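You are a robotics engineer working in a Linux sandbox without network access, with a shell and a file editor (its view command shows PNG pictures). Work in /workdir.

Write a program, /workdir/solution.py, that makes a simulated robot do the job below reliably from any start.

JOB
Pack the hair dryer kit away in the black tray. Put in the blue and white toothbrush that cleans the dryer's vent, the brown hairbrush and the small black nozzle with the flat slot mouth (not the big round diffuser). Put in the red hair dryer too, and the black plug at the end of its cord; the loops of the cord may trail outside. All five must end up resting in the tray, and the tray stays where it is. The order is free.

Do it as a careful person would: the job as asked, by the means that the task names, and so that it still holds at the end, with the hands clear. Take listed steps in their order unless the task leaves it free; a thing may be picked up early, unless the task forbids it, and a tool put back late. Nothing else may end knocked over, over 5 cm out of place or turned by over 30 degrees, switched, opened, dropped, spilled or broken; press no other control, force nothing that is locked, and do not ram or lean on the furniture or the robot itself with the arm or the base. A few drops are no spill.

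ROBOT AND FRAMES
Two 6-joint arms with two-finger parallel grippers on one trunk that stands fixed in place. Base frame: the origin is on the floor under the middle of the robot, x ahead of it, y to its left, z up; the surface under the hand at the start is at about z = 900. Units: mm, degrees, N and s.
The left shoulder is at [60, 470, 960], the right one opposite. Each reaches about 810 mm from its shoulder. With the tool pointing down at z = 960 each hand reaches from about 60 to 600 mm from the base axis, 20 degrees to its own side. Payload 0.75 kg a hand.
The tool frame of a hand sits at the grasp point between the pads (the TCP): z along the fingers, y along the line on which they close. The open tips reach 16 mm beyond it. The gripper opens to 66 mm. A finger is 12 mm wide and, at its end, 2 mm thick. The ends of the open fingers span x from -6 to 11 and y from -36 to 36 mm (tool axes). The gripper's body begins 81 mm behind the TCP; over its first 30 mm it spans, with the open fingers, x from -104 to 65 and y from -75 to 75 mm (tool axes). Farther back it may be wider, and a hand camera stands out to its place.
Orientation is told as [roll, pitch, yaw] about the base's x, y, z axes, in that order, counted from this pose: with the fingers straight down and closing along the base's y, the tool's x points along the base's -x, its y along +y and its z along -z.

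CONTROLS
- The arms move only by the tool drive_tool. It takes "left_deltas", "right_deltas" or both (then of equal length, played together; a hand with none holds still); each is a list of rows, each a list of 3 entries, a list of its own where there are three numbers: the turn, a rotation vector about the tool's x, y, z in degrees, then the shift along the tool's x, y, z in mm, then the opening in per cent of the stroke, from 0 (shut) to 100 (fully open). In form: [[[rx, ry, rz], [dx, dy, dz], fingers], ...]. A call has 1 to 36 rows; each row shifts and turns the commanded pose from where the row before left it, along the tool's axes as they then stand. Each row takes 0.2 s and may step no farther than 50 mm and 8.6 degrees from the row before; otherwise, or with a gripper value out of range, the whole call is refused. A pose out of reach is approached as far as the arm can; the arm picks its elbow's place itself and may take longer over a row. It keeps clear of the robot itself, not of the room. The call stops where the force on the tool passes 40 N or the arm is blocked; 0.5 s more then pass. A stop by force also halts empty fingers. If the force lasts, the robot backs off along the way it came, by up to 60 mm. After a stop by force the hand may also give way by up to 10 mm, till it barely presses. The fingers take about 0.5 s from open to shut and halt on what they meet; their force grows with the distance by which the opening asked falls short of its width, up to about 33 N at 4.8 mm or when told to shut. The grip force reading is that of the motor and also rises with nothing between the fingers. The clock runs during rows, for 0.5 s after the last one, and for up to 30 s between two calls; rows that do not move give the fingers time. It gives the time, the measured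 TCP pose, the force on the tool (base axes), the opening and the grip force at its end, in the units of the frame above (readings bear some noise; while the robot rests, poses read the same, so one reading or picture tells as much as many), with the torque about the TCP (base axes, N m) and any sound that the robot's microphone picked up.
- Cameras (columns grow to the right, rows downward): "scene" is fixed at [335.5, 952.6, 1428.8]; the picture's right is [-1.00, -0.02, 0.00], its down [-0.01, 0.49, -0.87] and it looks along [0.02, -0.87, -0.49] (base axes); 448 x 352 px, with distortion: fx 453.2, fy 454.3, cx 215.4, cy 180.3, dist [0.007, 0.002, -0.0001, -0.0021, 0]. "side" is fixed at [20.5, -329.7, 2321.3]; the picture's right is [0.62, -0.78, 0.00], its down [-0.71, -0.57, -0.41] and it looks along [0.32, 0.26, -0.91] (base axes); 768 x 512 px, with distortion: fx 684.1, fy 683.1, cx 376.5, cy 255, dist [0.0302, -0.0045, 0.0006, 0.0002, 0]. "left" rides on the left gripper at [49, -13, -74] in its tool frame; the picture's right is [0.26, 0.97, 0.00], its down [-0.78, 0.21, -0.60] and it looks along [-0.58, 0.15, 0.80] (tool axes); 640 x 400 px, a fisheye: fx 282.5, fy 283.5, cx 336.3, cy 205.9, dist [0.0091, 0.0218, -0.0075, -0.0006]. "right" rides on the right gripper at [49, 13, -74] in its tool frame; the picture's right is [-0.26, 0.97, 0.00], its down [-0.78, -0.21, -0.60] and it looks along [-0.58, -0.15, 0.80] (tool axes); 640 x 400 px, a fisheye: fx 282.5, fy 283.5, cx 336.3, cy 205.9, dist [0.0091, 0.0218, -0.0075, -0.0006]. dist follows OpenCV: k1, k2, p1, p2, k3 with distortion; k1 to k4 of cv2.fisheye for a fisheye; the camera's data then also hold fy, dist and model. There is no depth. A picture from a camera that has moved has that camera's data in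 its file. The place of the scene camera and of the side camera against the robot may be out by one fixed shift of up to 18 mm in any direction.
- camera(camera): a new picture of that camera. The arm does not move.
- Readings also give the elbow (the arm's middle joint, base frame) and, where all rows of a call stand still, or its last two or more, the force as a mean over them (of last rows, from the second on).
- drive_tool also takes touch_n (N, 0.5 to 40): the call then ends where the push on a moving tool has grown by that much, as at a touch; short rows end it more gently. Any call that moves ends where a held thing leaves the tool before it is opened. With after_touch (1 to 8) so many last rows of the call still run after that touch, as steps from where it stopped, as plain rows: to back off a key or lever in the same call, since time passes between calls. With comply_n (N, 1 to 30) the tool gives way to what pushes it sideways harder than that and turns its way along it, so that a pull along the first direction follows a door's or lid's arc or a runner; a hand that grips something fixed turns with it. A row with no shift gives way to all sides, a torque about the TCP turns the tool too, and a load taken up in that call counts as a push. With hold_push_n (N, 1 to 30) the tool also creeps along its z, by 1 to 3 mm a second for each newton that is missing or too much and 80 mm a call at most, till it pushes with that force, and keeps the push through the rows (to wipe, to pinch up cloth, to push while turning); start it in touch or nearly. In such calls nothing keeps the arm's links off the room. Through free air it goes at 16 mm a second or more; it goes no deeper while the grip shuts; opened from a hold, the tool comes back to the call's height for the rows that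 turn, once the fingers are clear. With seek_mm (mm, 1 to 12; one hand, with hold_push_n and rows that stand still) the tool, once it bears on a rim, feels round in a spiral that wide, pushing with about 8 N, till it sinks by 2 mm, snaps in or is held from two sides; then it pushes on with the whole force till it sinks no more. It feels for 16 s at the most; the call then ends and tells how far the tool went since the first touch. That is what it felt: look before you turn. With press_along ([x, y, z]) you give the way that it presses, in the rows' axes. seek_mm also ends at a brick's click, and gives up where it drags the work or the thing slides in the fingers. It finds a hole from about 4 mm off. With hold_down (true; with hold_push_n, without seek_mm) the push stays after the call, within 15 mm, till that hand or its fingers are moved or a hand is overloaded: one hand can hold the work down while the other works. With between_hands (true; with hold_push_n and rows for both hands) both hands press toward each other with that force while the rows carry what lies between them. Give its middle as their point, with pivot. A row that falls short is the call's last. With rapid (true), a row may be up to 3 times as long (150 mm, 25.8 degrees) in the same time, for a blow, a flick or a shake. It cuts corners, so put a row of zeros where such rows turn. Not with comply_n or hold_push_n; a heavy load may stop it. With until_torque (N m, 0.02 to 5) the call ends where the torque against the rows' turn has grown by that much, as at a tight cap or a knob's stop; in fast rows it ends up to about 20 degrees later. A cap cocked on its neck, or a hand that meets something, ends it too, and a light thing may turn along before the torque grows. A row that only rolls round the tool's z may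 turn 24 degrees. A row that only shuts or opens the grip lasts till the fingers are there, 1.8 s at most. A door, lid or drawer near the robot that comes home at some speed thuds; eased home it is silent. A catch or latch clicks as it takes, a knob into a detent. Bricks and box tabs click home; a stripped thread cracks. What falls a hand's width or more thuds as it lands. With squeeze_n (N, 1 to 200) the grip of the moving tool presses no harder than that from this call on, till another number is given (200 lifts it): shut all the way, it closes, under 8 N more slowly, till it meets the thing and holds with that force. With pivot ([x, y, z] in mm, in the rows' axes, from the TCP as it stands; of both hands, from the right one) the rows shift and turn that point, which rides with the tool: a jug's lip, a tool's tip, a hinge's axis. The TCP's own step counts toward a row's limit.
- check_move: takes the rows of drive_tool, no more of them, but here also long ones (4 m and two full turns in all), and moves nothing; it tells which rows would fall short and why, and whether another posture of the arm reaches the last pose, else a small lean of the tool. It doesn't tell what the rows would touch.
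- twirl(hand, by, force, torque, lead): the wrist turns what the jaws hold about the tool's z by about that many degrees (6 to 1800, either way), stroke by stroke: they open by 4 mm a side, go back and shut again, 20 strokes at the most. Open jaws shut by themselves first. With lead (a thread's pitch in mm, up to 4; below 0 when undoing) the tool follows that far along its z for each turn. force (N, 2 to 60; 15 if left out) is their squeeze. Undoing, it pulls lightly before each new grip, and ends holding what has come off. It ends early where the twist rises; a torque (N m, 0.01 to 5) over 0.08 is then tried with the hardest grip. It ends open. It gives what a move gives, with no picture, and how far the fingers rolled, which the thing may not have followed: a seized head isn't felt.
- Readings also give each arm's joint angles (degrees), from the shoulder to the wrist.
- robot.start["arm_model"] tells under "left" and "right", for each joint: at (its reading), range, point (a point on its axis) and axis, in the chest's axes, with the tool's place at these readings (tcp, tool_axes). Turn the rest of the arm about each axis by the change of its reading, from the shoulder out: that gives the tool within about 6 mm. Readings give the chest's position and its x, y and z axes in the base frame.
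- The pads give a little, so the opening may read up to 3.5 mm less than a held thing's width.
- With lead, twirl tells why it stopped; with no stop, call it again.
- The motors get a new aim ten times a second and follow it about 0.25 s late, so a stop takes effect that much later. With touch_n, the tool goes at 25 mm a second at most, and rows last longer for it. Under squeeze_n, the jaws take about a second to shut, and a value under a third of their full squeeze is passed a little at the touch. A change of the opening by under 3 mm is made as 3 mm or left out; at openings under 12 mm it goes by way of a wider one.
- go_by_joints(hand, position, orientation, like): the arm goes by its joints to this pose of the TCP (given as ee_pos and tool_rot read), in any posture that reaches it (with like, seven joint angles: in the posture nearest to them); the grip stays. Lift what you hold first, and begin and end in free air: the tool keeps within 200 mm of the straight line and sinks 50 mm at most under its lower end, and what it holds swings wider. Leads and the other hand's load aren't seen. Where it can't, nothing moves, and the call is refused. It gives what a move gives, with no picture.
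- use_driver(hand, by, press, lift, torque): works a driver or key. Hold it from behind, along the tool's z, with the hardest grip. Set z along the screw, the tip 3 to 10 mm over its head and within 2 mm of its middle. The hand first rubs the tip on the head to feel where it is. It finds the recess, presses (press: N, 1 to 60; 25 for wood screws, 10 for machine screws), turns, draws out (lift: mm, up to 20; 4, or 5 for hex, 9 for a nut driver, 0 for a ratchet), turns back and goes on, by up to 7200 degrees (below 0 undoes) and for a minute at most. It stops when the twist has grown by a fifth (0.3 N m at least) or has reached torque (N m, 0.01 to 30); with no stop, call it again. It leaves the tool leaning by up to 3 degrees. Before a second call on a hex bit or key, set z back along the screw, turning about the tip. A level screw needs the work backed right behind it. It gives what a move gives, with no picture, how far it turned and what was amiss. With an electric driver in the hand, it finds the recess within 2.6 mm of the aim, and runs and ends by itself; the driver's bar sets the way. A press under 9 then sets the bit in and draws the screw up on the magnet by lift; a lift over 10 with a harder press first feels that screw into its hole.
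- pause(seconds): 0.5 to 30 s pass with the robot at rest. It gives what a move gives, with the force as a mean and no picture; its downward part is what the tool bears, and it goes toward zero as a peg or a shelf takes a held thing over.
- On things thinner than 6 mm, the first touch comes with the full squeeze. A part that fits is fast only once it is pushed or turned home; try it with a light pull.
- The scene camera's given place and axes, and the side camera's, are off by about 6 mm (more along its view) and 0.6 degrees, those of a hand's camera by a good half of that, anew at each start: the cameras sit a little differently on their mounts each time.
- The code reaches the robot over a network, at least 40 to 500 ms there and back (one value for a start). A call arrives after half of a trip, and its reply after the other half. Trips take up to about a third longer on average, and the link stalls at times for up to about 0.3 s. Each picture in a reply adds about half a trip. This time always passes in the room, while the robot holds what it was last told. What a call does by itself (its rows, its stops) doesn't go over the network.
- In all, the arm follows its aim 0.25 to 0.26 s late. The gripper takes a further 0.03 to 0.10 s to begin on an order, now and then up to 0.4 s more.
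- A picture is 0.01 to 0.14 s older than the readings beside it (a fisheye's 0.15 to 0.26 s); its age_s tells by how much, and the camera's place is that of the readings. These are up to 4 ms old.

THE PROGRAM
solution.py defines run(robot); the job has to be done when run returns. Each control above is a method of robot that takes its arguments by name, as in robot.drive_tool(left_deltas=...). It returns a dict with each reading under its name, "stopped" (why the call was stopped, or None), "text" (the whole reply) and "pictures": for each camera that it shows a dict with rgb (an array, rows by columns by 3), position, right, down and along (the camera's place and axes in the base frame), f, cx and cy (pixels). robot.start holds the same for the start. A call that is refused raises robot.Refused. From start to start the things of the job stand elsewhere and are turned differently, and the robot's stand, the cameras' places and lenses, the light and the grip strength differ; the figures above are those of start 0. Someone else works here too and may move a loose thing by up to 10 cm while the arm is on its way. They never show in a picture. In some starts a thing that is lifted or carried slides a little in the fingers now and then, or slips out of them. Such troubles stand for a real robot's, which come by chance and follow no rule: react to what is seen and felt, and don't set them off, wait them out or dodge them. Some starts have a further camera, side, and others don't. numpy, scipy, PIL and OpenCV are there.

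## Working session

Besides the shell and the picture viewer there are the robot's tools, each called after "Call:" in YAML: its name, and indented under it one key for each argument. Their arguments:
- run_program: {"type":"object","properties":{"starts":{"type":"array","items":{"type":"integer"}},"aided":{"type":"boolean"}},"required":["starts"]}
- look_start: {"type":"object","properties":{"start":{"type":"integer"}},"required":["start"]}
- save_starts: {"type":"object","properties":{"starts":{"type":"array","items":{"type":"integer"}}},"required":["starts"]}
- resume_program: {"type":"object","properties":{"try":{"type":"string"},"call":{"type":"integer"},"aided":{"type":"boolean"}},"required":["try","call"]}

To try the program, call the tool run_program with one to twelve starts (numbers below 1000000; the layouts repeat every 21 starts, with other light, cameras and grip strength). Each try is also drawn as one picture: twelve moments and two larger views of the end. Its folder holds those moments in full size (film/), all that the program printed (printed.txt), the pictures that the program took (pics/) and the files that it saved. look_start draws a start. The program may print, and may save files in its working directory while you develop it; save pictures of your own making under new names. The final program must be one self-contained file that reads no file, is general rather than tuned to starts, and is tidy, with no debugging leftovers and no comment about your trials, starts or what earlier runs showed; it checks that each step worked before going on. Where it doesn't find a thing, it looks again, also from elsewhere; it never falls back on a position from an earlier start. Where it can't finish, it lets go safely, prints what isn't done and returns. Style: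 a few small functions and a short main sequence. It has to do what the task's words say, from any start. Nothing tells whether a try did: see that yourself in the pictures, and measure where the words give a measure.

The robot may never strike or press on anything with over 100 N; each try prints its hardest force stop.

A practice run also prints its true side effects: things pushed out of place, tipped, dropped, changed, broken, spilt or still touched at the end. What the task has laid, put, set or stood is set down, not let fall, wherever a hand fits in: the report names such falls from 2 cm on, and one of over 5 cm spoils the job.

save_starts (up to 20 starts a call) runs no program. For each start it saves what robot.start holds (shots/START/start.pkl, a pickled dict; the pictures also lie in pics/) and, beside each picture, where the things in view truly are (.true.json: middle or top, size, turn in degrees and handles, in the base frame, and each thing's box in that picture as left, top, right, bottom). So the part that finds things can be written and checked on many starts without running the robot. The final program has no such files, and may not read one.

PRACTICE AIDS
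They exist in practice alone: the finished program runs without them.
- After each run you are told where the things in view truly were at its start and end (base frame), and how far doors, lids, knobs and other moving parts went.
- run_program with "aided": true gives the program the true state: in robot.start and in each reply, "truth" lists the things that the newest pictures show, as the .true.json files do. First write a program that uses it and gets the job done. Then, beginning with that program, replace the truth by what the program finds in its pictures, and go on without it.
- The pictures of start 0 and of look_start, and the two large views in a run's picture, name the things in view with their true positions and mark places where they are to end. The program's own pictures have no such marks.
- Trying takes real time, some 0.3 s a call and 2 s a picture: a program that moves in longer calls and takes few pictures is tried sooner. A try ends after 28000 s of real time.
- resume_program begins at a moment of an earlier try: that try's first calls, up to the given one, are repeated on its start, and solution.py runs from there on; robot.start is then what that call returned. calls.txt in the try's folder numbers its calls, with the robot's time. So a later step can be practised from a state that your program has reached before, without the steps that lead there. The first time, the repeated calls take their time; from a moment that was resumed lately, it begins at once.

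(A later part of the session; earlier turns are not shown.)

```bash
cd /workdir; grep -v "take\|bring\|look" runs/011_start2/trace.txt | cut -c1-210 | head -90
```

```text
survey [465.   35.    0.9] 2587 TRUE [470.  30.   0.] [-0.6  0.4 -0.  -0.7  3.2 -3.1  0.2 -0.1 -0.1] [ 49.1 -10.9 -72.5] [ 1.8  0.3 -0.  -2.9 -0.6 -3.5 -0.2 -0.3  0.1] [ 51.7  17.8 -76.6]
   note hair dryer 0.62 [ 630. -404.  -58.] 0.38 [ 648. -532.  122.] 0.18 [-195. -691.  150.] TRUE [ 623. -415.  -57.]
   note hairbrush 0.88 [458. 462. -56.] 0.36 [438. 490. 130.] 0.18 [-128.  423.  -72.] TRUE [471. 455. -56.]
   note toothbrush 0.75 [-154.  676.  -68.] 0.70 [511. 232.   2.] 0.68 [ 496.  232. -178.] TRUE [522. 227.   3.]
   note nozzle 0.81 [334. 236. -18.] 0.80 [334. 235. 162.] 0.54 [148. 530.   0.] TRUE [342. 232. -19.]
   note plug 0.89 [ 376. -136. -178.] 0.54 [-116.  174.   82.] 0.49 [-113.  180. -100.] TRUE [ 376. -140. -180.]
PLAN hair dryer right 8.9 grasp [ 0.  22.9  0.  30.   0. ] goal [475.5   5.1  65.9] [ 10.  -30.   65.9]
   note hair dryer 0.52 [ 628. -405.  -60.] 0.15 [ 612. -372.  112.] TRUE [ 623. -415.  -57.]
   note hair dryer 0.41 [ 624. -406.  -66.] 0.14 [ 615. -376.  108.] TRUE [ 623. -415.  -57.]
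   note hair dryer 0.38 [ 630. -406.  -58.] 0.11 [ 622. -390.  110.] TRUE [ 623. -415.  -57.]
   note hair dryer 0.42 [ 624. -406.  -66.] 0.14 [ 612. -374.  112.] TRUE [ 623. -415.  -57.]
   note hair dryer 0.36 [ 620. -401.  -70.] 0.17 [ 614. -374.  108.] TRUE [ 623. -415.  -57.]
TROUBLE the hair dryer is not where it was
PLAN hair dryer right 13.5 grasp [ 0.  22.1  0.  35.   0. ] goal [485.4  15.3  80.9] [ 20.  -20.   80.9]
   note hair dryer 0.54 [ 631. -406.  -54.] 0.13 [ 619. -386.  112.] TRUE [ 623. -415.  -57.]
TROUBLE the hair dryer is not where it was
PLAN hair dryer right 8.9 grasp [ 0.  22.9  0.  30.   0. ] goal [475.5   5.1  65.9] [ 10.  -30.   65.9]
   note hair dryer 0.52 [ 628. -405.  -60.] 0.15 [ 612. -372.  114.] TRUE [ 623. -415.  -57.]
   note hair dryer 0.41 [ 622. -406.  -68.] 0.19 [ 614. -374.  110.] TRUE [ 623. -415.  -57.]
TROUBLE the hair dryer is not where it was
PLAN hair dryer right 13.0 grasp [ 0.  22.1  0.  35.   0. ] goal [485.4  15.3  80.9] [ 20.  -20.   80.9]
   note hair dryer 0.54 [ 630. -406.  -58.] 0.14 [ 620. -386.  112.] TRUE [ 623. -415.  -57.]
TROUBLE the hair dryer is not where it was
PLAN hair dryer right 8.9 grasp [ 0.  22.9  0.  30.   0. ] goal [475.5   5.1  65.9] [ 10.  -30.   65.9]
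   note hair dryer 0.53 [ 629. -406.  -60.] 0.13 [ 618. -384.  114.] TRUE [ 623. -415.  -57.]
   note hair dryer 0.41 [ 628. -406.  -60.] 0.18 [ 614. -374.  110.] TRUE [ 623. -415.  -57.]
   width 33.2
   height 35.9
   tray [ 2.  -1.  -0.3] 271 TRUE [470.  30.   0.]
   note hair dryer 0.43 [476.   3.  66.] 0.09 [ 476.  -15. -110.] TRUE [487.   1.  68.]
PLAN plug right 5.3 grasp [ 0.  17.5  0.   0.  -4. ] goal [386.2 -36.3 120.9] [-80.  -70.  120.9]
   note plug 0.75 [ 356. -137. -160.] 0.62 [292. -64.  80.] 0.45 [295. -72. -70.] TRUE [ 355. -141. -162.]
TROUBLE the plug is not where it was
PLAN plug right 5.3 grasp [  0.   17.5 180.    0.    4. ] goal [386.2 -36.3 120.9] [-80.  -70.  120.9]
   note plug 0.87 [ 357. -137. -158.] 0.52 [293. -46. -74.] 0.41 [ 347. -140.   18.] TRUE [ 355. -141. -162.]
   note plug 0.89 [ 356. -137. -158.] 0.51 [292. -30. -78.] 0.42 [ 346. -140.   18.] TRUE [ 355. -141. -162.]
   width 24.0
   height 36.4
   tray [ 0.3 -0.5 -0.1] 272 TRUE [470.  30.   0.]
   note plug 0.43 [395. -90.  18.] 0.34 [398. -93.  18.] 0.33 [407. -79. 170.] TRUE [380. -43. 152.]
survey [464.5  34.8   0.7] 2471 TRUE [470.  30.   0.] [-0.6  0.4 -0.  -0.6  3.2 -3.3  0.1 -0.2 -0.1] [ 49.  -11.  -72.4] [ 1.8  0.3 -0.  -2.9 -0.6 -3.3 -0.2 -0.3  0.1] [ 51.9  18.1 -77. ]
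   note hair dryer 0.40 [478.  -2.  74.] 0.27 [ 550.   93. -100.] 0.26 [ 602.   77. -116.] TRUE [488.  -2.  69.]
   note hairbrush 0.86 [457. 462. -56.] 0.37 [438. 489. 128.] 0.17 [-76. 412. -80.] TRUE [471. 455. -56.]
   note toothbrush 0.73 [510. 232.   2.] 0.66 [ 496.  231. -178.] 0.37 [-146.  703.  -68.] TRUE [522. 227.   3.]
   note nozzle 0.82 [334. 236. -18.] 0.81 [334. 235. 164.] 0.53 [ 148.  528. -178.] TRUE [342. 232. -19.]
   note plug 0.63 [162. 496. 100.] 0.60 [ 173. -454. -102.] 0.55 [ 422. -255. -146.] TRUE [380. -43. 152.]
PLAN plug left 1.3 grasp [  0.   18.3 180.   15.    0. ] goal [355.3 -26.6 130.7] [-110.   -60.   130.7]
   note plug 0.45 [184. 432. -76.] 0.44 [198. 398. 106.] TRUE [380. -43. 152.]
TROUBLE the plug is not where it was
survey [465.3  35.5   0.8] 2487 TRUE [470.  30.   0.] [-0.7  0.4 -0.1 -0.7  3.2 -3.2  0.1 -0.1 -0.1] [ 49.  -11.1 -72.4] [ 1.8  0.3 -0.  -2.9 -0.7 -3.4 -0.2 -0.3  0.1] [ 51.9  17.9 -77. ]
   note hair dryer 0.39 [479.  -1.  72.] 0.36 [537. 101. -96.] 0.25 [ 603.   77. -118.] TRUE [488.  -2.  69.]
   note hairbrush 0.85 [458. 462. -56.] 0.38 [438. 490. 128.] 0.18 [-78. 416. -78.] TRUE [471. 455. -56.]
   note toothbrush 0.71 [511. 232.   2.] 0.65 [ 496.  232. -176.] 0.35 [-139.  667.  -68.] TRUE [522. 227.   3.]
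   note nozzle 0.81 [334. 236. 164.] 0.81 [334. 236. -16.] 0.57 [ 160. -524.    0.] TRUE [342. 232. -19.]
   note plug 0.61 [163. 496. 100.] 0.54 [ 424. -252. -152.] 0.51 [162. 530. -98.] TRUE [380. -43. 152.]
survey [465.1  35.8   0.9] 2493 TRUE [470.  30.   0.] [-0.7  0.4 -0.1 -0.7  3.3 -3.2  0.1 -0.2 -0.1] [ 49.  -10.9 -72.5] [ 1.9  0.4 -0.  -2.9 -0.7 -3.4 -0.2 -0.3  0.1] [ 51.9  17.9 -77.3]
   note hair dryer 0.40 [478.  -1.  74.] 0.28 [ 547.   95. -100.] 0.25 [ 603.   77. -118.] TRUE [488.  -2.  69.]
   note hairbrush 0.85 [457. 463. -56.] 0.38 [438. 491. 128.] 0.19 [-79. 442. -76.] TRUE [471. 455. -56.]
   note toothbrush 0.74 [510. 234.   2.] 0.66 [ 496.  234. -176.] 0.37 [-152.  710.  -68.] TRUE [522. 227.   3.]
   note nozzle 0.81 [334. 236. 162.] 0.81 [334. 236. -18.] 0.57 [ 158. -526.    0.] TRUE [342. 232. -19.]
   note plug 0.53 [ 641.  -74. -102.] 0.52 [ 426. -252. -148.] 0.50 [ 404. -262.   20.] TRUE [380. -43. 152.]
PLAN hairbrush left 19.8 grasp [-20.   20.3   0.   15.    0. ] goal [443.8 125.5   0.9] [-20.   90.    0.9]
   note hairbrush 0.85 [456. 466. -56.] 0.29 [457. 462. 108.] TRUE [471. 455. -56.]
   note hairbrush 0.88 [455. 466. -56.] 0.30 [438. 492. 124.] TRUE [471. 455. -56.]
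   width 27.0
   height 71.7
   tray [ 1.3  0.3 -0.1] 329 TRUE [470.  30.   0.]
   note hairbrush 0.76 [441. 127.   2.] 0.31 [434. 128. 168.] 0.28 [454. 161. -24.] TRUE [457. 121.   1.]
PLAN toothbrush left 0.3 grasp [  0.   15.9 180.    5.    0. ] goal [335.6   3.8 100.9] [-130.   -30.   100.9]
   note toothbrush 0.69 [508. 232.   2.] 0.67 [ 494.  232. -176.] 0.30 [460. 158.  18.] TRUE [522. 227.   3.]
   note toothbrush 0.72 [506. 233.   2.] 0.72 [ 493.  232. -178.] 0.25 [495. 144. -98.] TRUE [522. 227.   3.]
   width 13.5
   height 42.5
   tray [ 0.1 -1.  -0.4] 272 TRUE [470.  30.   0.]
   note toothbrush 0.83 [335.  -2. 102.] 0.66 [338. -17. -80.] 0.39 [279.  73. -84.] TRUE [338.   3.  99.]
PLAN nozzle left 0.1 grasp [  0.   18.9 180.    5.    0. ] goal [385.   44.6 150.9] [-80.   10.  150.9]
   note nozzle 0.78 [340. 235. -16.] 0.78 [340. 235. 162.] 0.36 [380. 148. 178.] TRUE [342. 232. -19.]
   note nozzle 0.78 [342. 235. 162.] 0.78 [342. 235. -18.] 0.43 [ 410.  157. -180.] TRUE [342. 232. -19.]
   width 45.1
   height 42.3
   tray [52.2  0.6 -0.1] 174 TRUE [470.  30.   0.]
   note nozzle 0.20 [341.  95.   0.] 0.19 [ 341.   93. -176.] TRUE [396.  36. 151.]
PLAN toothbrush right 119.0 grasp [ 0.  16.7  0.  10.   0. ] goal [387.9  -5.3  70.8] [-130.   -40.    70.8]
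   note toothbrush 0.95 [333.   9. 100.] 0.73 [336.  -6. -80.] 0.39 [344. -38. -76.] TRUE [338.   3.  99.]
   note toothbrush 0.92 [333.   8. 100.] 0.70 [336.  -7. -80.] 0.44 [343. -24. -72.] TRUE [338.   3.  99.]
   width 12.2
   height 37.2
   tray [46.3  0.5  0.1] 233 TRUE [470.  30.   0.]
   note toothbrush 0.78 [390.  -6.  72.] 0.61 [389.  -5.  70.] 0.50 [ 388.  -20. -108.] TRUE [393. -11.  69.]
PLAN hairbrush left 18.1 grasp [ 0.  24.4  0.  20.  -8. ] goal [562.4 116.9 350.9] [  0.   80.  350.9]
```

View /workdir/runs/011_start2/film.png

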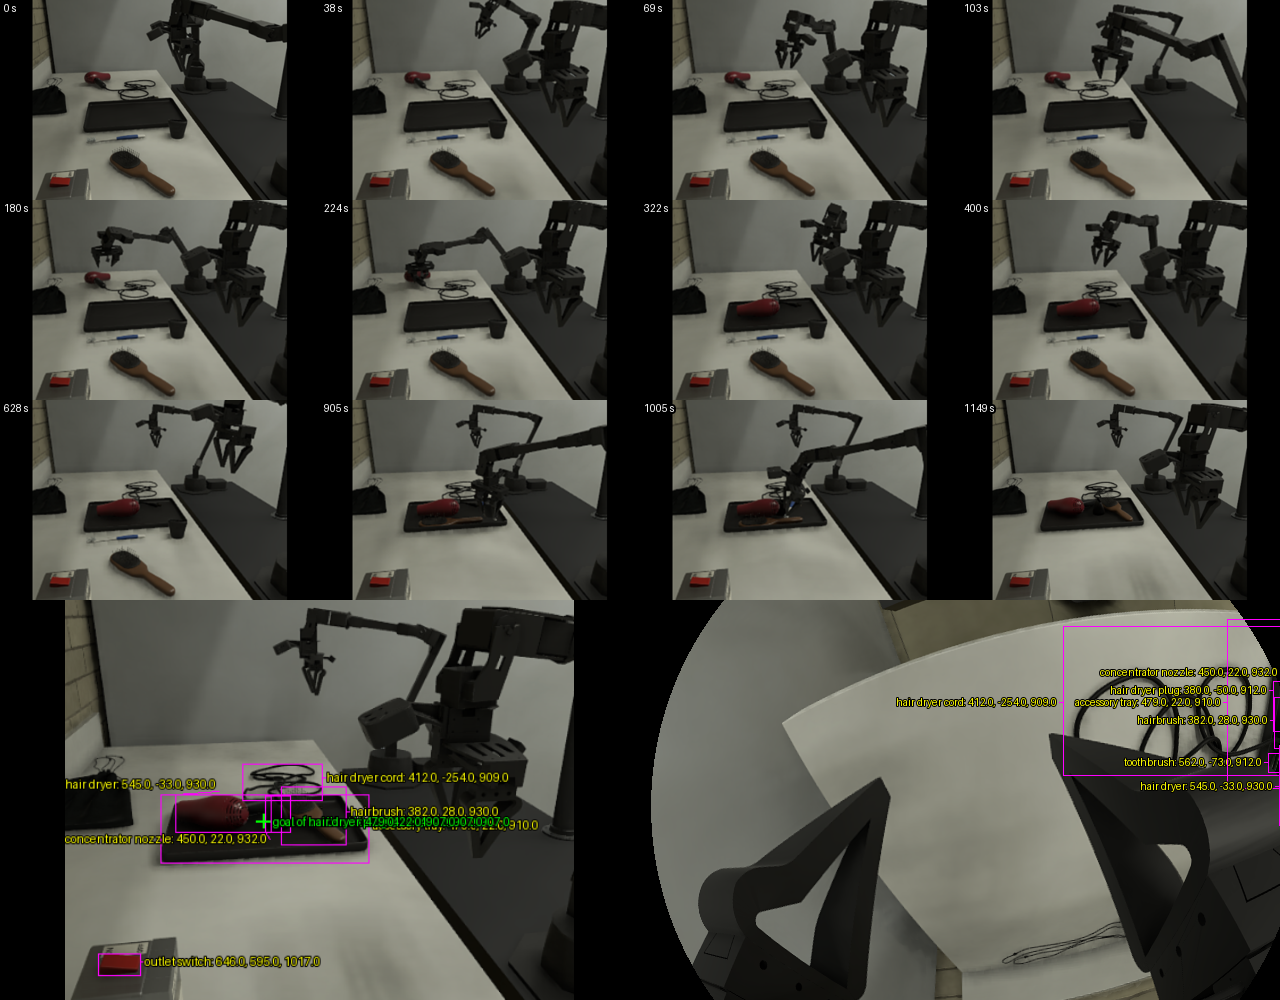

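```bash
cd /workdir; ls; ls runs dev src; wc -l src/*; cat src/a_shapes.py src/b_arm.py
```

```text
dev
pics
runs
shots
solution.py
src
start0
v
dev:
base.py
build.sh
c1.py
c2.py
c3.py
cal.pkl
e1.py
e2.py
e3.py
e4.py
e5.py
f1.py
fit1.pkl
fit1.py
fit2.pkl
fit2.py
fit3.py
g1.py
g2.py
geo.py
kin.py
lib.py
ls_starts.py
m1.py
m2.py
max_left_0.npy
max_left_2.npy
max_left_5.npy
max_left_6.npy
max_right_0.npy
max_right_2.npy
max_right_5.npy
max_right_6.npy
p1.py
p2.py
s1.py
s2.py
sheet.py
sidebird.py
spy.py
t1.py
t2.py
t3.py
t4.py
truth.py

runs:
003_start0
004_start0
004_start2
004_start5
004_start6
005_start0
006_start8
007_start0
007_start5
007_start8
008_start0
008_start2
008_start8
009_start0
009_start2
009_start5
009_start8
010_start105
010_start108
010_start109
010_start113
010_start114
010_start116
010_start121
010_start123
011_start2
011_start6

src:
a_shapes.py
b_arm.py
c_vision.py
c_xfind.py
d_plan.py
e_handle.py
f_job.py
  119 src/a_shapes.py
  135 src/b_arm.py
  149 src/c_vision.py
   95 src/c_xfind.py
  172 src/d_plan.py
   99 src/e_handle.py
  144 src/f_job.py
  913 total
"""Packs the hair dryer kit into the black tray, guided by the two hand cameras.

Lengths are in mm and angles in degrees, in the base frame. A thing lies at a place (x, y, yaw);
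a hand is at a pose (x, y, z, yaw, lean, roll).
"""
from collections import namedtuple
from contextlib import suppress
from dataclasses import dataclass, replace
from functools import cache, partial
from itertools import product

import cv2
import numpy as np
from scipy.optimize import least_squares
from scipy.spatial import ConvexHull
from scipy.spatial.transform import Rotation

COUNTER, FLOOR, RIM = 900., 907., 920.   # heights of the counter, the tray's floor and its rim
TRAY = np.array([185., 135.])            # half sizes of the tray, outside
INSIDE = TRAY - 10
STROKE = 66.
DOWN = np.diag([-1., 1., -1.])


# ---------------------------------------------------------------- the things

def part(colour, *ellipsoids):
    """A convex part of one colour, as points on ellipsoids (centre, half sizes) that span it."""
    ball = np.array([[np.cos(a) * np.cos(e), np.sin(a) * np.cos(e), np.sin(e)]
                     for a in np.radians(range(0, 360, 30)) for e in np.radians(range(-90, 91, 45))])
    return colour, np.vstack([e[:3] + ball * e[3:] for e in np.array(ellipsoids, float)])


@dataclass(eq=False)
class Thing:
    """Its frame has the origin under the grasp point; the fingers close across the first axis."""
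    name: str
    parts: list
    grip: tuple                  # the TCP's height over what it lies on, the width held, the opening to come with
    enough: float                # the score from which a sighting of it counts
    roll: int = 8                # how far the hand may be rolled to the side
    slides: tuple = (0,)         # how far along it the grasp may be shifted
    turns: tuple = (0, 180)      # the hand's yaws against it
    yaws: tuple = (0, 360, 10)   # the range of its yaws in the tray

    @property
    def colours(self):
        return list({colour: None for colour, _ in self.parts if colour})


DRYER = Thing('hair dryer', [
    part('red', (58, 30, 36, 35, 34, 35), (58, 0, 35, 36, 20, 35), (58, -110, 22, 22, 2, 22)),
    part('dark', (14, 0, 27, 8, 19, 17), (-60, 0, 13, 9, 15, 13)),
    part('dark', (-70, 0, 11, 3, 5, 5), (-80, 0, 8, 3, 4, 4))],
    (25, 32, 60), .33, roll=16, yaws=(60, 111, 5))
PLUG = Thing('plug', [
    part('dark', (-10, 0, 8, 2, 9, 6), (14, 0, 9, 1, 14, 8)),
    part('dark', (17, -11, 9, 4, 6, 9), (17, 11, 9, 4, 6, 9)),
    part('dark', (-30, 0, 6, 1, 4.5, 4.5), (-12, 0, 8, 1, 6.5, 6)),
    part(None, (25, 0, 9, 2, 8, 3), (36, 0, 9, 2, 8, 3))],
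    (16, 24, 38), .62, roll=12, yaws=(60, 211, 10))
HAIRBRUSH = Thing('hairbrush', [
    part('brown', (-74, 0, 9, 13, 13, 9), (10, 0, 9, 5, 11, 9)),
    part('brown', (10, 0, 9, 3, 11, 8), (45, 0, 9, 10, 28, 9), (85, 0, 9, 20, 32, 9), (118, 0, 9, 28, 28, 9)),
    part('dark', (68, 0, 21, 20, 24, 5), (118, 0, 21, 22, 24, 5)),
    part(None, (70, 0, 38, 10, 18, 4), (125, 0, 38, 10, 18, 4))],
    (18, 22, 48), .38, slides=(0, -20, -40))
TOOTHBRUSH = Thing('toothbrush', [
    part('blue', (-44, 0, 5, 1, 7.5, 5), (27, 0, 5, 3, 5.5, 4)),
    part('pale', (-65, 0, 5, 7, 7, 5), (-46, 0, 5, 1, 7, 5)),
    part('pale', (32, 0, 5, 2, 5, 3), (110, 0, 8, 6, 6, 8))],
    (15, 13, 36), .35, slides=(0, 20, -25, -50))
NOZZLE = Thing('nozzle', [
    part('dark', (0, 0, 1, 24, 24, 1), (0, 0, 12, 24, 24, 1), (-27, 0, 54, 6, 7, 2), (27, 0, 54, 6, 7, 2))],
    (19, 48, 66), .47, turns=(0, 180, 25, -25, 155, -155), yaws=(0, 360, 30))
BARREL = replace(DRYER, parts=DRYER.parts[:1])
KIT = [DRYER, PLUG, HAIRBRUSH, TOOTHBRUSH, NOZZLE]   # in the order of packing: the dryer's cord would drag the plug


def wrap(angle):
    return (angle + 180) % 360 - 180


def from_frame(place, points):
    """Points (x, y, ...) given in the frame of a place, as seen from outside it. Broadcasts."""
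    place, points = np.asarray(place, float), np.asarray(points, float)
    xy = place[..., 0] + 1j * place[..., 1] + np.exp(1j * np.radians(place[..., 2])) * (points[..., 0] + 1j * points[..., 1])
    rest = np.broadcast_to(points[..., 2:], xy.shape + (points.shape[-1] - 2,))
    return np.concatenate([np.stack([xy.real, xy.imag], -1), rest], -1)


def to_frame(place, points):
    """The inverse of from_frame, for one place."""
    points = np.array(points, float)
    points[..., :2] -= place[:2]
    return from_frame((0, 0, -place[2]), points)


@cache
def footprint(thing):
    """Points round the outlines of a thing's parts, seen from above."""
    hulls = [cv2.convexHull(points[:, :2].astype(np.float32)) for _, points in thing.parts]
    corners = [cv2.approxPolyDP(hull, 1.5, True)[:, 0] for hull in hulls]
    return np.vstack([np.linspace(a, b, int(np.linalg.norm(b - a) / 15) + 1, endpoint=False)
                      for c in corners for a, b in zip(c, np.roll(c, 1, 0))])


def rim_gap(tray, points):
    """How far points lie inside the tray's rim; below 0 if they are beyond it."""
    over = np.abs(to_frame(tray, points)[..., :2]) - (INSIDE - 12)
    return 12 - np.linalg.norm(np.maximum(over, 0), axis=-1) - np.minimum(over.max(-1), 0)


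def rest_height(tray, place):
    return FLOOR if rim_gap(tray, place[:2]) > 0 else COUNTER


def fill(picture, points, value):
    cv2.fillConvexPoly(picture, cv2.convexHull(np.int32(np.round(points * 16))), value, shift=4)


# ---------------------------------------------------------------- the arms

class Trouble(Exception):
    """A step did not go as planned; it can be tried again."""


def tool_axes(pose):
    """The tool's axes (as columns) at poses: leaned forward, rolled to the side, then turned."""
    (cy, cl, cr), (sy, sl, sr) = (f(np.radians(np.moveaxis(pose[..., 3:], -1, 0))) for f in (np.cos, np.sin))
    axes = [(-cl, sl * sr, -sl * cr), (0 * cr, cr, sr), (sl, cl * sr, -cl * cr)]
    return np.stack([np.stack([cy * x - sy * y, sy * x + cy * y, z], -1) for x, y, z in axes], -1)


def backed(pose, distance):
    """The pose drawn back along the fingers."""
    return pose - np.r_[distance * tool_axes(pose)[:, 2], 0, 0, 0]


def raised(pose, height):
    return pose + np.array([0, 0, height, 0, 0, 0])


def rotation(vector):
    return cv2.Rodrigues(np.radians(vector))[0]


def turn_between(first, second):
    return Rotation.from_matrix(first.T @ second).as_rotvec(degrees=True)


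class Arm:
    """One arm. Its poses are true ones: the calibrated offsets are added to the joints' readings."""
    JOINTS = [0, 1, 3, 4, 5, 6]
    WRIST = 200.     # from the wrist to the TCP

    def __init__(self, robot, name):
        self.robot, self.name = robot, name
        model, chest = robot.start['arm_model'][name], np.array(robot.start['chest position'])
        self.zero, self.axes, points = (np.array(model[key])[self.JOINTS] for key in ('at', 'axis', 'point'))
        self.points, self.tcp, self.tool = points + chest, model['tcp'] + chest, np.array(model['tool_axes']).T
        self.shoulder = self.points[1]
        self.side = np.sign(self.shoulder[1])
        self.errors = np.zeros(9)    # the offsets of the six joints, and the camera's turn on its mount
        self.eye = np.array([49., -13 * self.side, -74])   # the camera's place in the tool's frame
        self.way = np.zeros(6)       # the direction in which each joint was last driven
        self.opening = STROKE
        self.read(robot.start)

    def read(self, reply):
        self.joints = np.array(reply[self.name + '_joint angles'])[self.JOINTS]
        self.width = reply[self.name + '_gripper_width']

    def chain(self, joints):
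        """The tool's axes and place at these joint angles, and how they change with them."""
        turn, shift, axes, points = np.eye(3), np.zeros(3), [], []
        for axis, point, angle in zip(self.axes, self.points, joints - self.zero):
            axes.append(turn @ axis)
            points.append(turn @ point + shift)
            turn = turn @ rotation(axis * angle)
            shift = points[-1] - turn @ point
        tcp = turn @ self.tcp + shift
        return turn @ self.tool, tcp, np.hstack([np.radians(np.cross(axes, tcp - points)), axes]).T

    def solve(self, pose, joints):
        """The joint readings, near the given ones, at which the hand is at the pose."""
        wanted = tool_axes(pose)
        for _ in range(6):
            axes, tcp, slopes = self.chain(joints + self.errors[:6])
            miss = np.r_[pose[:3] - tcp, axes @ turn_between(axes, wanted)]
            joints = joints + np.clip(np.linalg.lstsq(slopes, miss, rcond=None)[0], -10, 10)
        return joints

    @property
    def pose(self):
        axes, tcp, _ = self.chain(self.joints + self.errors[:6])
        lean, roll, yaw = Rotation.from_matrix(axes @ DOWN).as_euler('yxz', degrees=True)
        return np.r_[tcp, yaw, -lean, roll]

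    def wrist(self, pose):
        """The wrist's place, from the shoulder."""
        return pose[..., :3] - self.WRIST * tool_axes(pose)[..., 2] - self.shoulder

    def twist(self, pose):
        """The hand's yaw against the arm's own bearing."""
        wrist = self.wrist(pose)
        return wrap(pose[..., 3] - np.degrees(np.arctan2(wrist[..., 1], wrist[..., 0])))

    def within_reach(self, pose, reach=585):
        """The pose, drawn in toward the shoulder as far as needed."""
        wrist = self.wrist(pose)
        scale = np.sqrt(reach ** 2 - wrist[2] ** 2) / np.linalg.norm(wrist[:2])
        return pose + np.r_[min(scale - 1, 0) * wrist[:2], 0, 0, 0, 0]

    def path(self, start, goal, step):
        """Poses up to the goal: the wrist goes straight and its last joint stays within its range."""
        change = goal - start
        change[3] = wrap(change[3])
        change[3] += 360 * np.round((self.twist(goal) - self.twist(start) - change[3]) / 360)
        count = int(np.ceil((np.linalg.norm(change[:3]) + 5 * np.linalg.norm(change[3:]) + 1e-6) / step))
        shares = np.linspace(0, 1, count + 1)[1:, None]
        poses = start + shares * change
        poses[:, :2] += (self.wrist(start) * (1 - shares) + self.wrist(goal) * shares - self.wrist(poses))[:, :2]
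        return poses

    def drive(self, rows):
        for first in range(0, len(rows), 36):
            reply = self.robot.drive_tool(**{self.name + '_deltas': [
                [list(map(float, turn)), list(map(float, shift)), float(100 * self.opening / STROKE)]
                for turn, shift in rows[first:first + 36]]})
            self.read(reply)
            if reply['stopped']:
                self.way = np.zeros(6)
                raise Trouble(f'the {self.name} arm stopped: {reply["stopped"]}')

    def move(self, goal, step=35):
        """Goes to the pose. Where a joint turns round, the lag that friction gives it is taken up first."""
        start = self.pose
        play = np.array([.12, .3 + .0012 * np.linalg.norm(start[:2] - self.shoulder[:2]), .48, .1, .25, .2])
        joints, aims = self.joints, [self.joints + self.way * play]
        for pose in self.path(start, goal, step):
            ahead = self.solve(pose, joints)
            way = np.where(np.abs(ahead - joints) > .04, np.sign(ahead - joints), self.way)
            if (way != self.way).any():
                aims.append(joints + way * play)
            joints, self.way = ahead, way
            aims.append(joints + way * play)
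        aims = [self.chain(aim) for aim in aims]
        self.drive([(turn_between(a[0], b[0]), a[0].T @ (b[1] - a[1])) for a, b in zip(aims, aims[1:])])
        return np.linalg.norm(self.pose[:3] - goal[:3])

    def set_fingers(self, opening):
        self.opening = opening
        self.drive([(np.zeros(3), np.zeros(3))] * 2)
```

```bash
cd /workdir; cat src/c_vision.py src/c_xfind.py
```

```text
# ---------------------------------------------------------------- seeing

# Where the open fingers show in the left hand's picture; in the right hand's they are mirrored.
FINGERS = [[(-40, 150), (30, 128), (110, 133), (264, 108), (268, 165), (215, 260), (170, 370), (140, 400), (-40, 400)],
           [(400, 185), (420, 148), (545, 226), (600, 236), (630, 270), (680, 400), (423, 400), (416, 280)]]
TIPS = [[(-90, 127), (-40, 5), (-2, 40)], [(90, 171), (34, 22), (-18, 36)]]   # corner, from the middle column, and edges


def soft(value):
    return np.clip(value, -1, 1)


class View:
    """A picture of a hand camera, with how much each pixel looks like each colour (-1 to 1)."""

    def __init__(self, arm, picture):
        self.arm, self.joints, self.picture = arm, arm.joints, picture
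        self.mount = arm.chain(arm.joints)[0].T @ np.array([picture[key] for key in ('right', 'down', 'along')]).T
        self.centre, self.focal = np.array([picture['cx'], picture['cy']]), np.array([picture['f'], picture['fy']])
        self.lens = np.r_[picture['dist'][::-1], 1]
        clear = np.zeros(picture['rgb'].shape[:2], np.uint8)
        cv2.circle(clear, tuple(map(int, self.centre)), 316, 1, -1)
        for finger in np.array(FINGERS[:1]), np.array(FINGERS[1:]):
            cv2.fillPoly(clear, finger if arm.side > 0 else finger * [-1, 1] + [674, 0], 0)
        self.clear = cv2.erode(clear, np.ones((3, 3)), borderValue=0) > 0
        rgb = cv2.GaussianBlur(picture['rgb'].astype(np.float32), (0, 0), .8)
        seen = rgb[self.clear]
        white = np.median(seen[seen.sum(1) > .7 * np.percentile(seen.sum(1), 97)], 0)
        self.light = (rgb / white).mean(2)
        red, green, blue = np.moveaxis(np.log(rgb / white + .06), 2, 0)
        warm, yellow = red - green, green - blue
        self.colours = {
            'red': soft(np.minimum(warm - .4, .3 * warm + .05 - yellow) / .1),
            'brown': soft(np.minimum(np.minimum(warm - .2, yellow - .1), yellow - .3 * warm) / .07),
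            'blue': soft((blue - red - .4) / .15),
            'dark': soft(np.minimum(.45 - self.light, .25 - np.abs(red - blue)) / .08),
            'pale': soft(np.minimum(self.light - .4, .45 - np.abs(red - blue)) / .08)}

    def camera(self, errors=None):
        """The camera's true axes and place."""
        errors = self.arm.errors if errors is None else errors
        axes, tcp, _ = self.arm.chain(self.joints + errors[:6])
        return axes @ rotation(errors[6:]) @ self.mount, tcp + axes @ self.arm.eye

    def pixels(self, points):
        axes, eye = self.camera()
        rays = (points - eye) @ axes
        across = np.linalg.norm(rays[..., :2], axis=-1, keepdims=True) + 1e-9
        angle = np.arctan2(across, rays[..., 2:])
        return self.centre + self.focal * rays[..., :2] / across * angle * np.polyval(self.lens, angle ** 2)

    def rays(self, pixels):
        flat = (pixels - self.centre) / self.focal
        angle = bent = np.linalg.norm(flat, axis=-1, keepdims=True) + 1e-9
        for _ in range(5):
            angle = bent / np.polyval(self.lens, angle ** 2)
        return np.concatenate([flat / bent * np.sin(angle), np.cos(angle)], -1)

    def from_above(self, layers, grid):
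        """Layers of the picture as they fall on a grid of points; zero where nothing is seen."""
        pixels = self.pixels(grid).astype(np.float32)
        return [cv2.remap(np.float32(layer * self.clear), pixels, None, cv2.INTER_LINEAR) for layer in layers]

    def tray_border(self, tray):
        """Rays to the border of the dark areas that lie mostly on the tray, and to points just beyond it."""
        dark = cv2.morphologyEx(np.uint8((self.light < .45) & self.clear), cv2.MORPH_OPEN, np.ones((13, 13)))
        count, areas = cv2.connectedComponents(dark)
        rows, columns = (index[::7] for index in np.nonzero(dark))
        inside = outline_miss(self, self.rays(np.c_[columns, rows]), tray) > 0
        dark = (np.bincount(areas[rows, columns], inside - .4, count) > 10)[areas]
        border = (cv2.dilate(np.uint8(dark), np.ones((3, 3))) > dark) & (self.light > .45) & (cv2.erode(np.uint8(self.clear), np.ones((7, 7))) > 0)
        rows, columns = (index[::3] for index in np.nonzero(border))
        light = cv2.GaussianBlur(self.light, (0, 0), 2)
        outward = np.stack([slope[rows, columns] for slope in np.gradient(light)[::-1]], -1)
        outward /= np.linalg.norm(outward, axis=1, keepdims=True) + 1e-9
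        pixels = np.c_[columns, rows] - outward / 2
        return self.rays(np.stack([pixels, pixels + 2 * outward]))


def place_camera(views):
    """Finds where an arm's camera sits on its hand, from the corners of the fingertips in its pictures."""
    arm, dark = views[0].arm, soft((.45 - np.max([view.light for view in views], 0)) / .1)
    across, offsets = [], []
    for (corner, *edges), y in zip(np.array(TIPS) * [int(arm.side), 1], (-33.8, 33.8)):
        wedge = -np.ones((33, 33), np.float32)
        fill(wedge, 16 + np.array([(0, 0), *edges, sum(edges)]), 1)
        left, top = corner + (307, -30)
        score = cv2.filter2D(dark, -1, wedge / wedge.size)[top:top + 61, left:left + 61]
        if score.max() < .9:
            return False
        ray = views[0].mount @ views[0].rays(np.add((left, top), cv2.minMaxLoc(score)[3]))
        across.append(np.eye(3) - np.outer(ray, ray))
        offsets.append(across[-1] @ (8.6, y * arm.side, 16))
    arm.eye = np.linalg.solve(sum(across), sum(offsets))
    return True


def grid_round(centre, half, cell, height):
    steps = np.arange(-int(half / cell), int(half / cell) + 1) * cell
    return np.stack(np.broadcast_arrays(centre[0] + steps, centre[1] + steps[:, None], height), -1)


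def on_plane(eye, rays, height):
    return eye + rays * (height - eye[2]) / np.minimum(rays[..., 2:], -.05)


def spot_tray(views):
    """The rough place of the tray: a dark oblong of its size with the light counter round it."""
    grid = grid_round((480, 0), 700, 8, RIM)
    dark = sum(view.from_above([soft((.45 - view.light) / .1)], grid)[0] for view in views)
    dark, best = soft(dark / 2), (-np.inf, None)
    for yaw in range(-90, 90, 5):
        gap = rim_gap((0, 0, yaw), grid_round((0, 0), 280, 8, 0))
        score = cv2.filter2D(dark, -1, np.select([gap > 50, gap > 0, gap > -20, gap > -50], [.3, 1, 0, -1]), borderType=cv2.BORDER_CONSTANT)
        best = max(best, (score.max(), (*grid.reshape(-1, 3)[score.argmax(), :2], yaw)))
    return np.array(best[1])


def outline_miss(view, rays, tray, errors=None):
    """By how many pixels rays pass inside the tray's outline."""
    axes, eye = view.camera(errors)
    gap = np.maximum(*(rim_gap(tray, on_plane(eye, rays @ axes.T, height)) for height in (COUNTER, RIM - 3)))
    distance = np.linalg.norm(on_plane(eye, rays @ axes.T, RIM) - eye, axis=-1)
    return (gap + 10) * 280 * (eye[2] - RIM) ** .5 / distance ** 1.5


def fit_tray(views, tray, spread):
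    """Fits the tray's place and the errors of the views' arms, known so far to that spread, to the tray's outline.

    Sets the arms' errors; gives the place and how many points of the outline agree with it."""
    arms = list({view.arm: None for view in views})
    prior = np.concatenate([tray] + [arm.errors for arm in arms])
    spread = np.concatenate([[30, 30, 5]] + [spread] * len(arms))

    def misses(shift, borders):
        values = prior + shift * spread
        errors = dict(zip(arms, values[3:].reshape(-1, 9)))
        return [outline_miss(view, rays, values[:3], errors[view.arm]) for view, rays in zip(views, borders)]

    borders, shift = [view.tray_border(tray) for view in views], np.zeros(len(prior))
    for gate in (100, 40, 15, 6, 3):
        near = [rays[0][(np.abs(at) < gate) & (at - beyond > .8)] for rays, (at, beyond) in zip(borders, misses(shift, borders))]
        shift = least_squares(lambda s: np.r_[np.arctan(np.concatenate(misses(s, near)) * 3 / gate), s * 2], shift, max_nfev=8).x
    values = prior + shift * spread
    for arm, errors in zip(arms, values[3:].reshape(-1, 9)):
        arm.errors = errors
    return values[:3], np.sum(np.abs(np.concatenate(misses(shift, near))) < 1.5)


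# ---------------------------------------------------------------- finding the things

Sighting = namedtuple('Sighting', 'score place')


def slopes(picture, blur):
    """The gradient as complex numbers."""
    along_rows, along_columns = np.gradient(cv2.GaussianBlur(np.float32(picture), (0, 0), blur))
    return along_columns + 1j * along_rows


def evidence(view, thing, grid, cell):
    """What a view shows on a grid: whether it is seen, its edges' doubled direction, and the thing's colours."""
    seen, light, *colours = view.from_above([1, view.light] + [view.colours[name] for name in thing.colours], grid)
    slope = slopes(np.log(light + .03), 1) / cell
    edges = slope ** 2 / (np.abs(slope) ** 2 + .03 ** 2) * (cv2.erode(seen, np.ones((7, 7))) > .99)
    return np.float32([seen, edges.real, edges.imag] + colours)


def pattern(thing, place, surface, eye, cell, reach):
    """The weights for the layers of evidence, for a thing as it is seen from the eye."""
    labels, size = np.zeros((2 * reach + 1,) * 2, np.uint8), 2 * int(7 / cell) + 1
    for colour, points in thing.parts:
        shadow = on_plane(eye, from_frame(place, points) + [0, 0, surface] - eye, surface + 10)
        fill(labels, (shadow[:, :2] - place[:2]) / cell + reach, 1 + thing.colours.index(colour) if colour else 255)
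    areas = [np.uint8(labels == 1 + k) for k in range(len(thing.colours))]
    rings = [cv2.dilate(area, np.ones((size, size))) * (labels == 0) for area in areas]
    edges = sum(slope ** 2 / (np.abs(slope) + 1e-6) for slope in (slopes(area, .7) for area in areas))
    edges *= cv2.dilate(np.uint8(labels == 255), np.ones((3, 3))) == 0
    edges *= .4 / np.abs(edges).sum()
    if thing.colours == ['dark'] and surface == FLOOR:   # black on black shows by its outline alone
        return np.float32([edges.real, edges.imag]) * 3
    return np.float32([edges.real, edges.imag] + [
        weight * (area / (area.sum() + 1) - ring / (ring.sum() + 1)) for weight, area, ring in zip((.3, .07), areas, rings)])


def visible(view, centre):
    return view.from_above([1], grid_round(centre, 40, 5, FLOOR))[0].mean()


def best_views(views, centre):
    """The few views that show the surroundings of a point best."""
    worth = [visible(view, centre) / np.sum((view.camera()[1] - np.r_[centre[:2], FLOOR]) ** 2) for view in views]
    return [views[k] for k in np.argsort(worth)[::-1][:3] if worth[k] >= .4 * max(worth)]


def rank(sighting):
    return -sighting.score


def match(thing, views, tray, surface, centre, half, cell, yaws):
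    """Sightings of a thing on a surface within half of the centre, the best first.

    Over a wide area the views are merged into one from far above."""
    reach = int((np.linalg.norm(footprint(thing), axis=1).max() + 45) / cell)
    grid = grid_round(centre, half + reach * cell, cell, surface + 10)
    shown = [(view.camera()[1], evidence(view, thing, grid, cell)) for view in views]
    count = max(sum(visible(view, centre) for view in views), .7)
    if half > 150:
        total = sum(layers / np.sum((grid - eye) ** 2 / 400 ** 2, -1) ** 3 for eye, layers in shown)
        shown = [(np.r_[centre[:2], 1e5], np.float32(total / (total[0] + .02)))]
    scores = [sum(cv2.matchTemplate(layer, weights, cv2.TM_CCORR) for eye, layers in shown for layer, weights in zip(
        layers[1:], pattern(thing, np.r_[centre[:2], yaw], surface, eye, cell, reach))) for yaw in yaws]
    grid, turn = grid[reach:-reach, reach:-reach], np.argmax(scores, 0)
    best = np.max(scores, 0) / count - 2 * (rim_gap(tray, grid) * (1 if surface == FLOOR else -1) < 0)
    peaks = zip(*np.nonzero(best == cv2.dilate(best, np.ones((int(80 / cell),) * 2))))
    return sorted((Sighting(best[at], np.r_[grid[at][:2], wrap(yaws[turn[at]])]) for at in peaks), key=rank)


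def locate(thing, views, tray, centre, half):
    """Sightings of a thing within half of the centre: in the tray and outside, and either way round."""
    views, gap = best_views(views, centre), rim_gap(tray, centre[:2])
    for surface in [FLOOR] * (gap > -half).item() + [COUNTER] * (gap < half).item():
        best = partial(match, thing, views, tray, surface)
        first = best(centre, half, 3, range(0, 360, 10))[0].place
        for place in first, best(first, 24, 3, first[2] + np.arange(170, 191, 10))[0].place:
            place = best(place, 6, 1.5, place[2] + np.arange(-8, 9, 4))[0].place
            yield best(place, 2, 1, place[2] + np.arange(-2, 3, 2))[0]


def search(thing, views, tray, others):
    """Sightings of a thing at the likeliest places within reach."""
    for surface, centre, half in (COUNTER, (480, 0), 700), (FLOOR, tray, 190):
        seeds = match(thing, views, tray, surface, centre, half, 4, range(0, 360, 10))
        for seed in [seed for seed in seeds[:8] if not mistaken(thing, seed.place, others)][:3]:
            yield from locate(thing, views, tray, seed.place, 30)


def mistaken(thing, place, others):
    """Whether a black thing would lie where another thing is known to be."""
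    return thing.colours == ['dark'] and any(
        cv2.pointPolygonTest(cv2.convexHull(np.float32(points[:, :2])), to_frame(lying, place[:2]), True) > -6
        for other, lying in others for _, points in other.parts)
```

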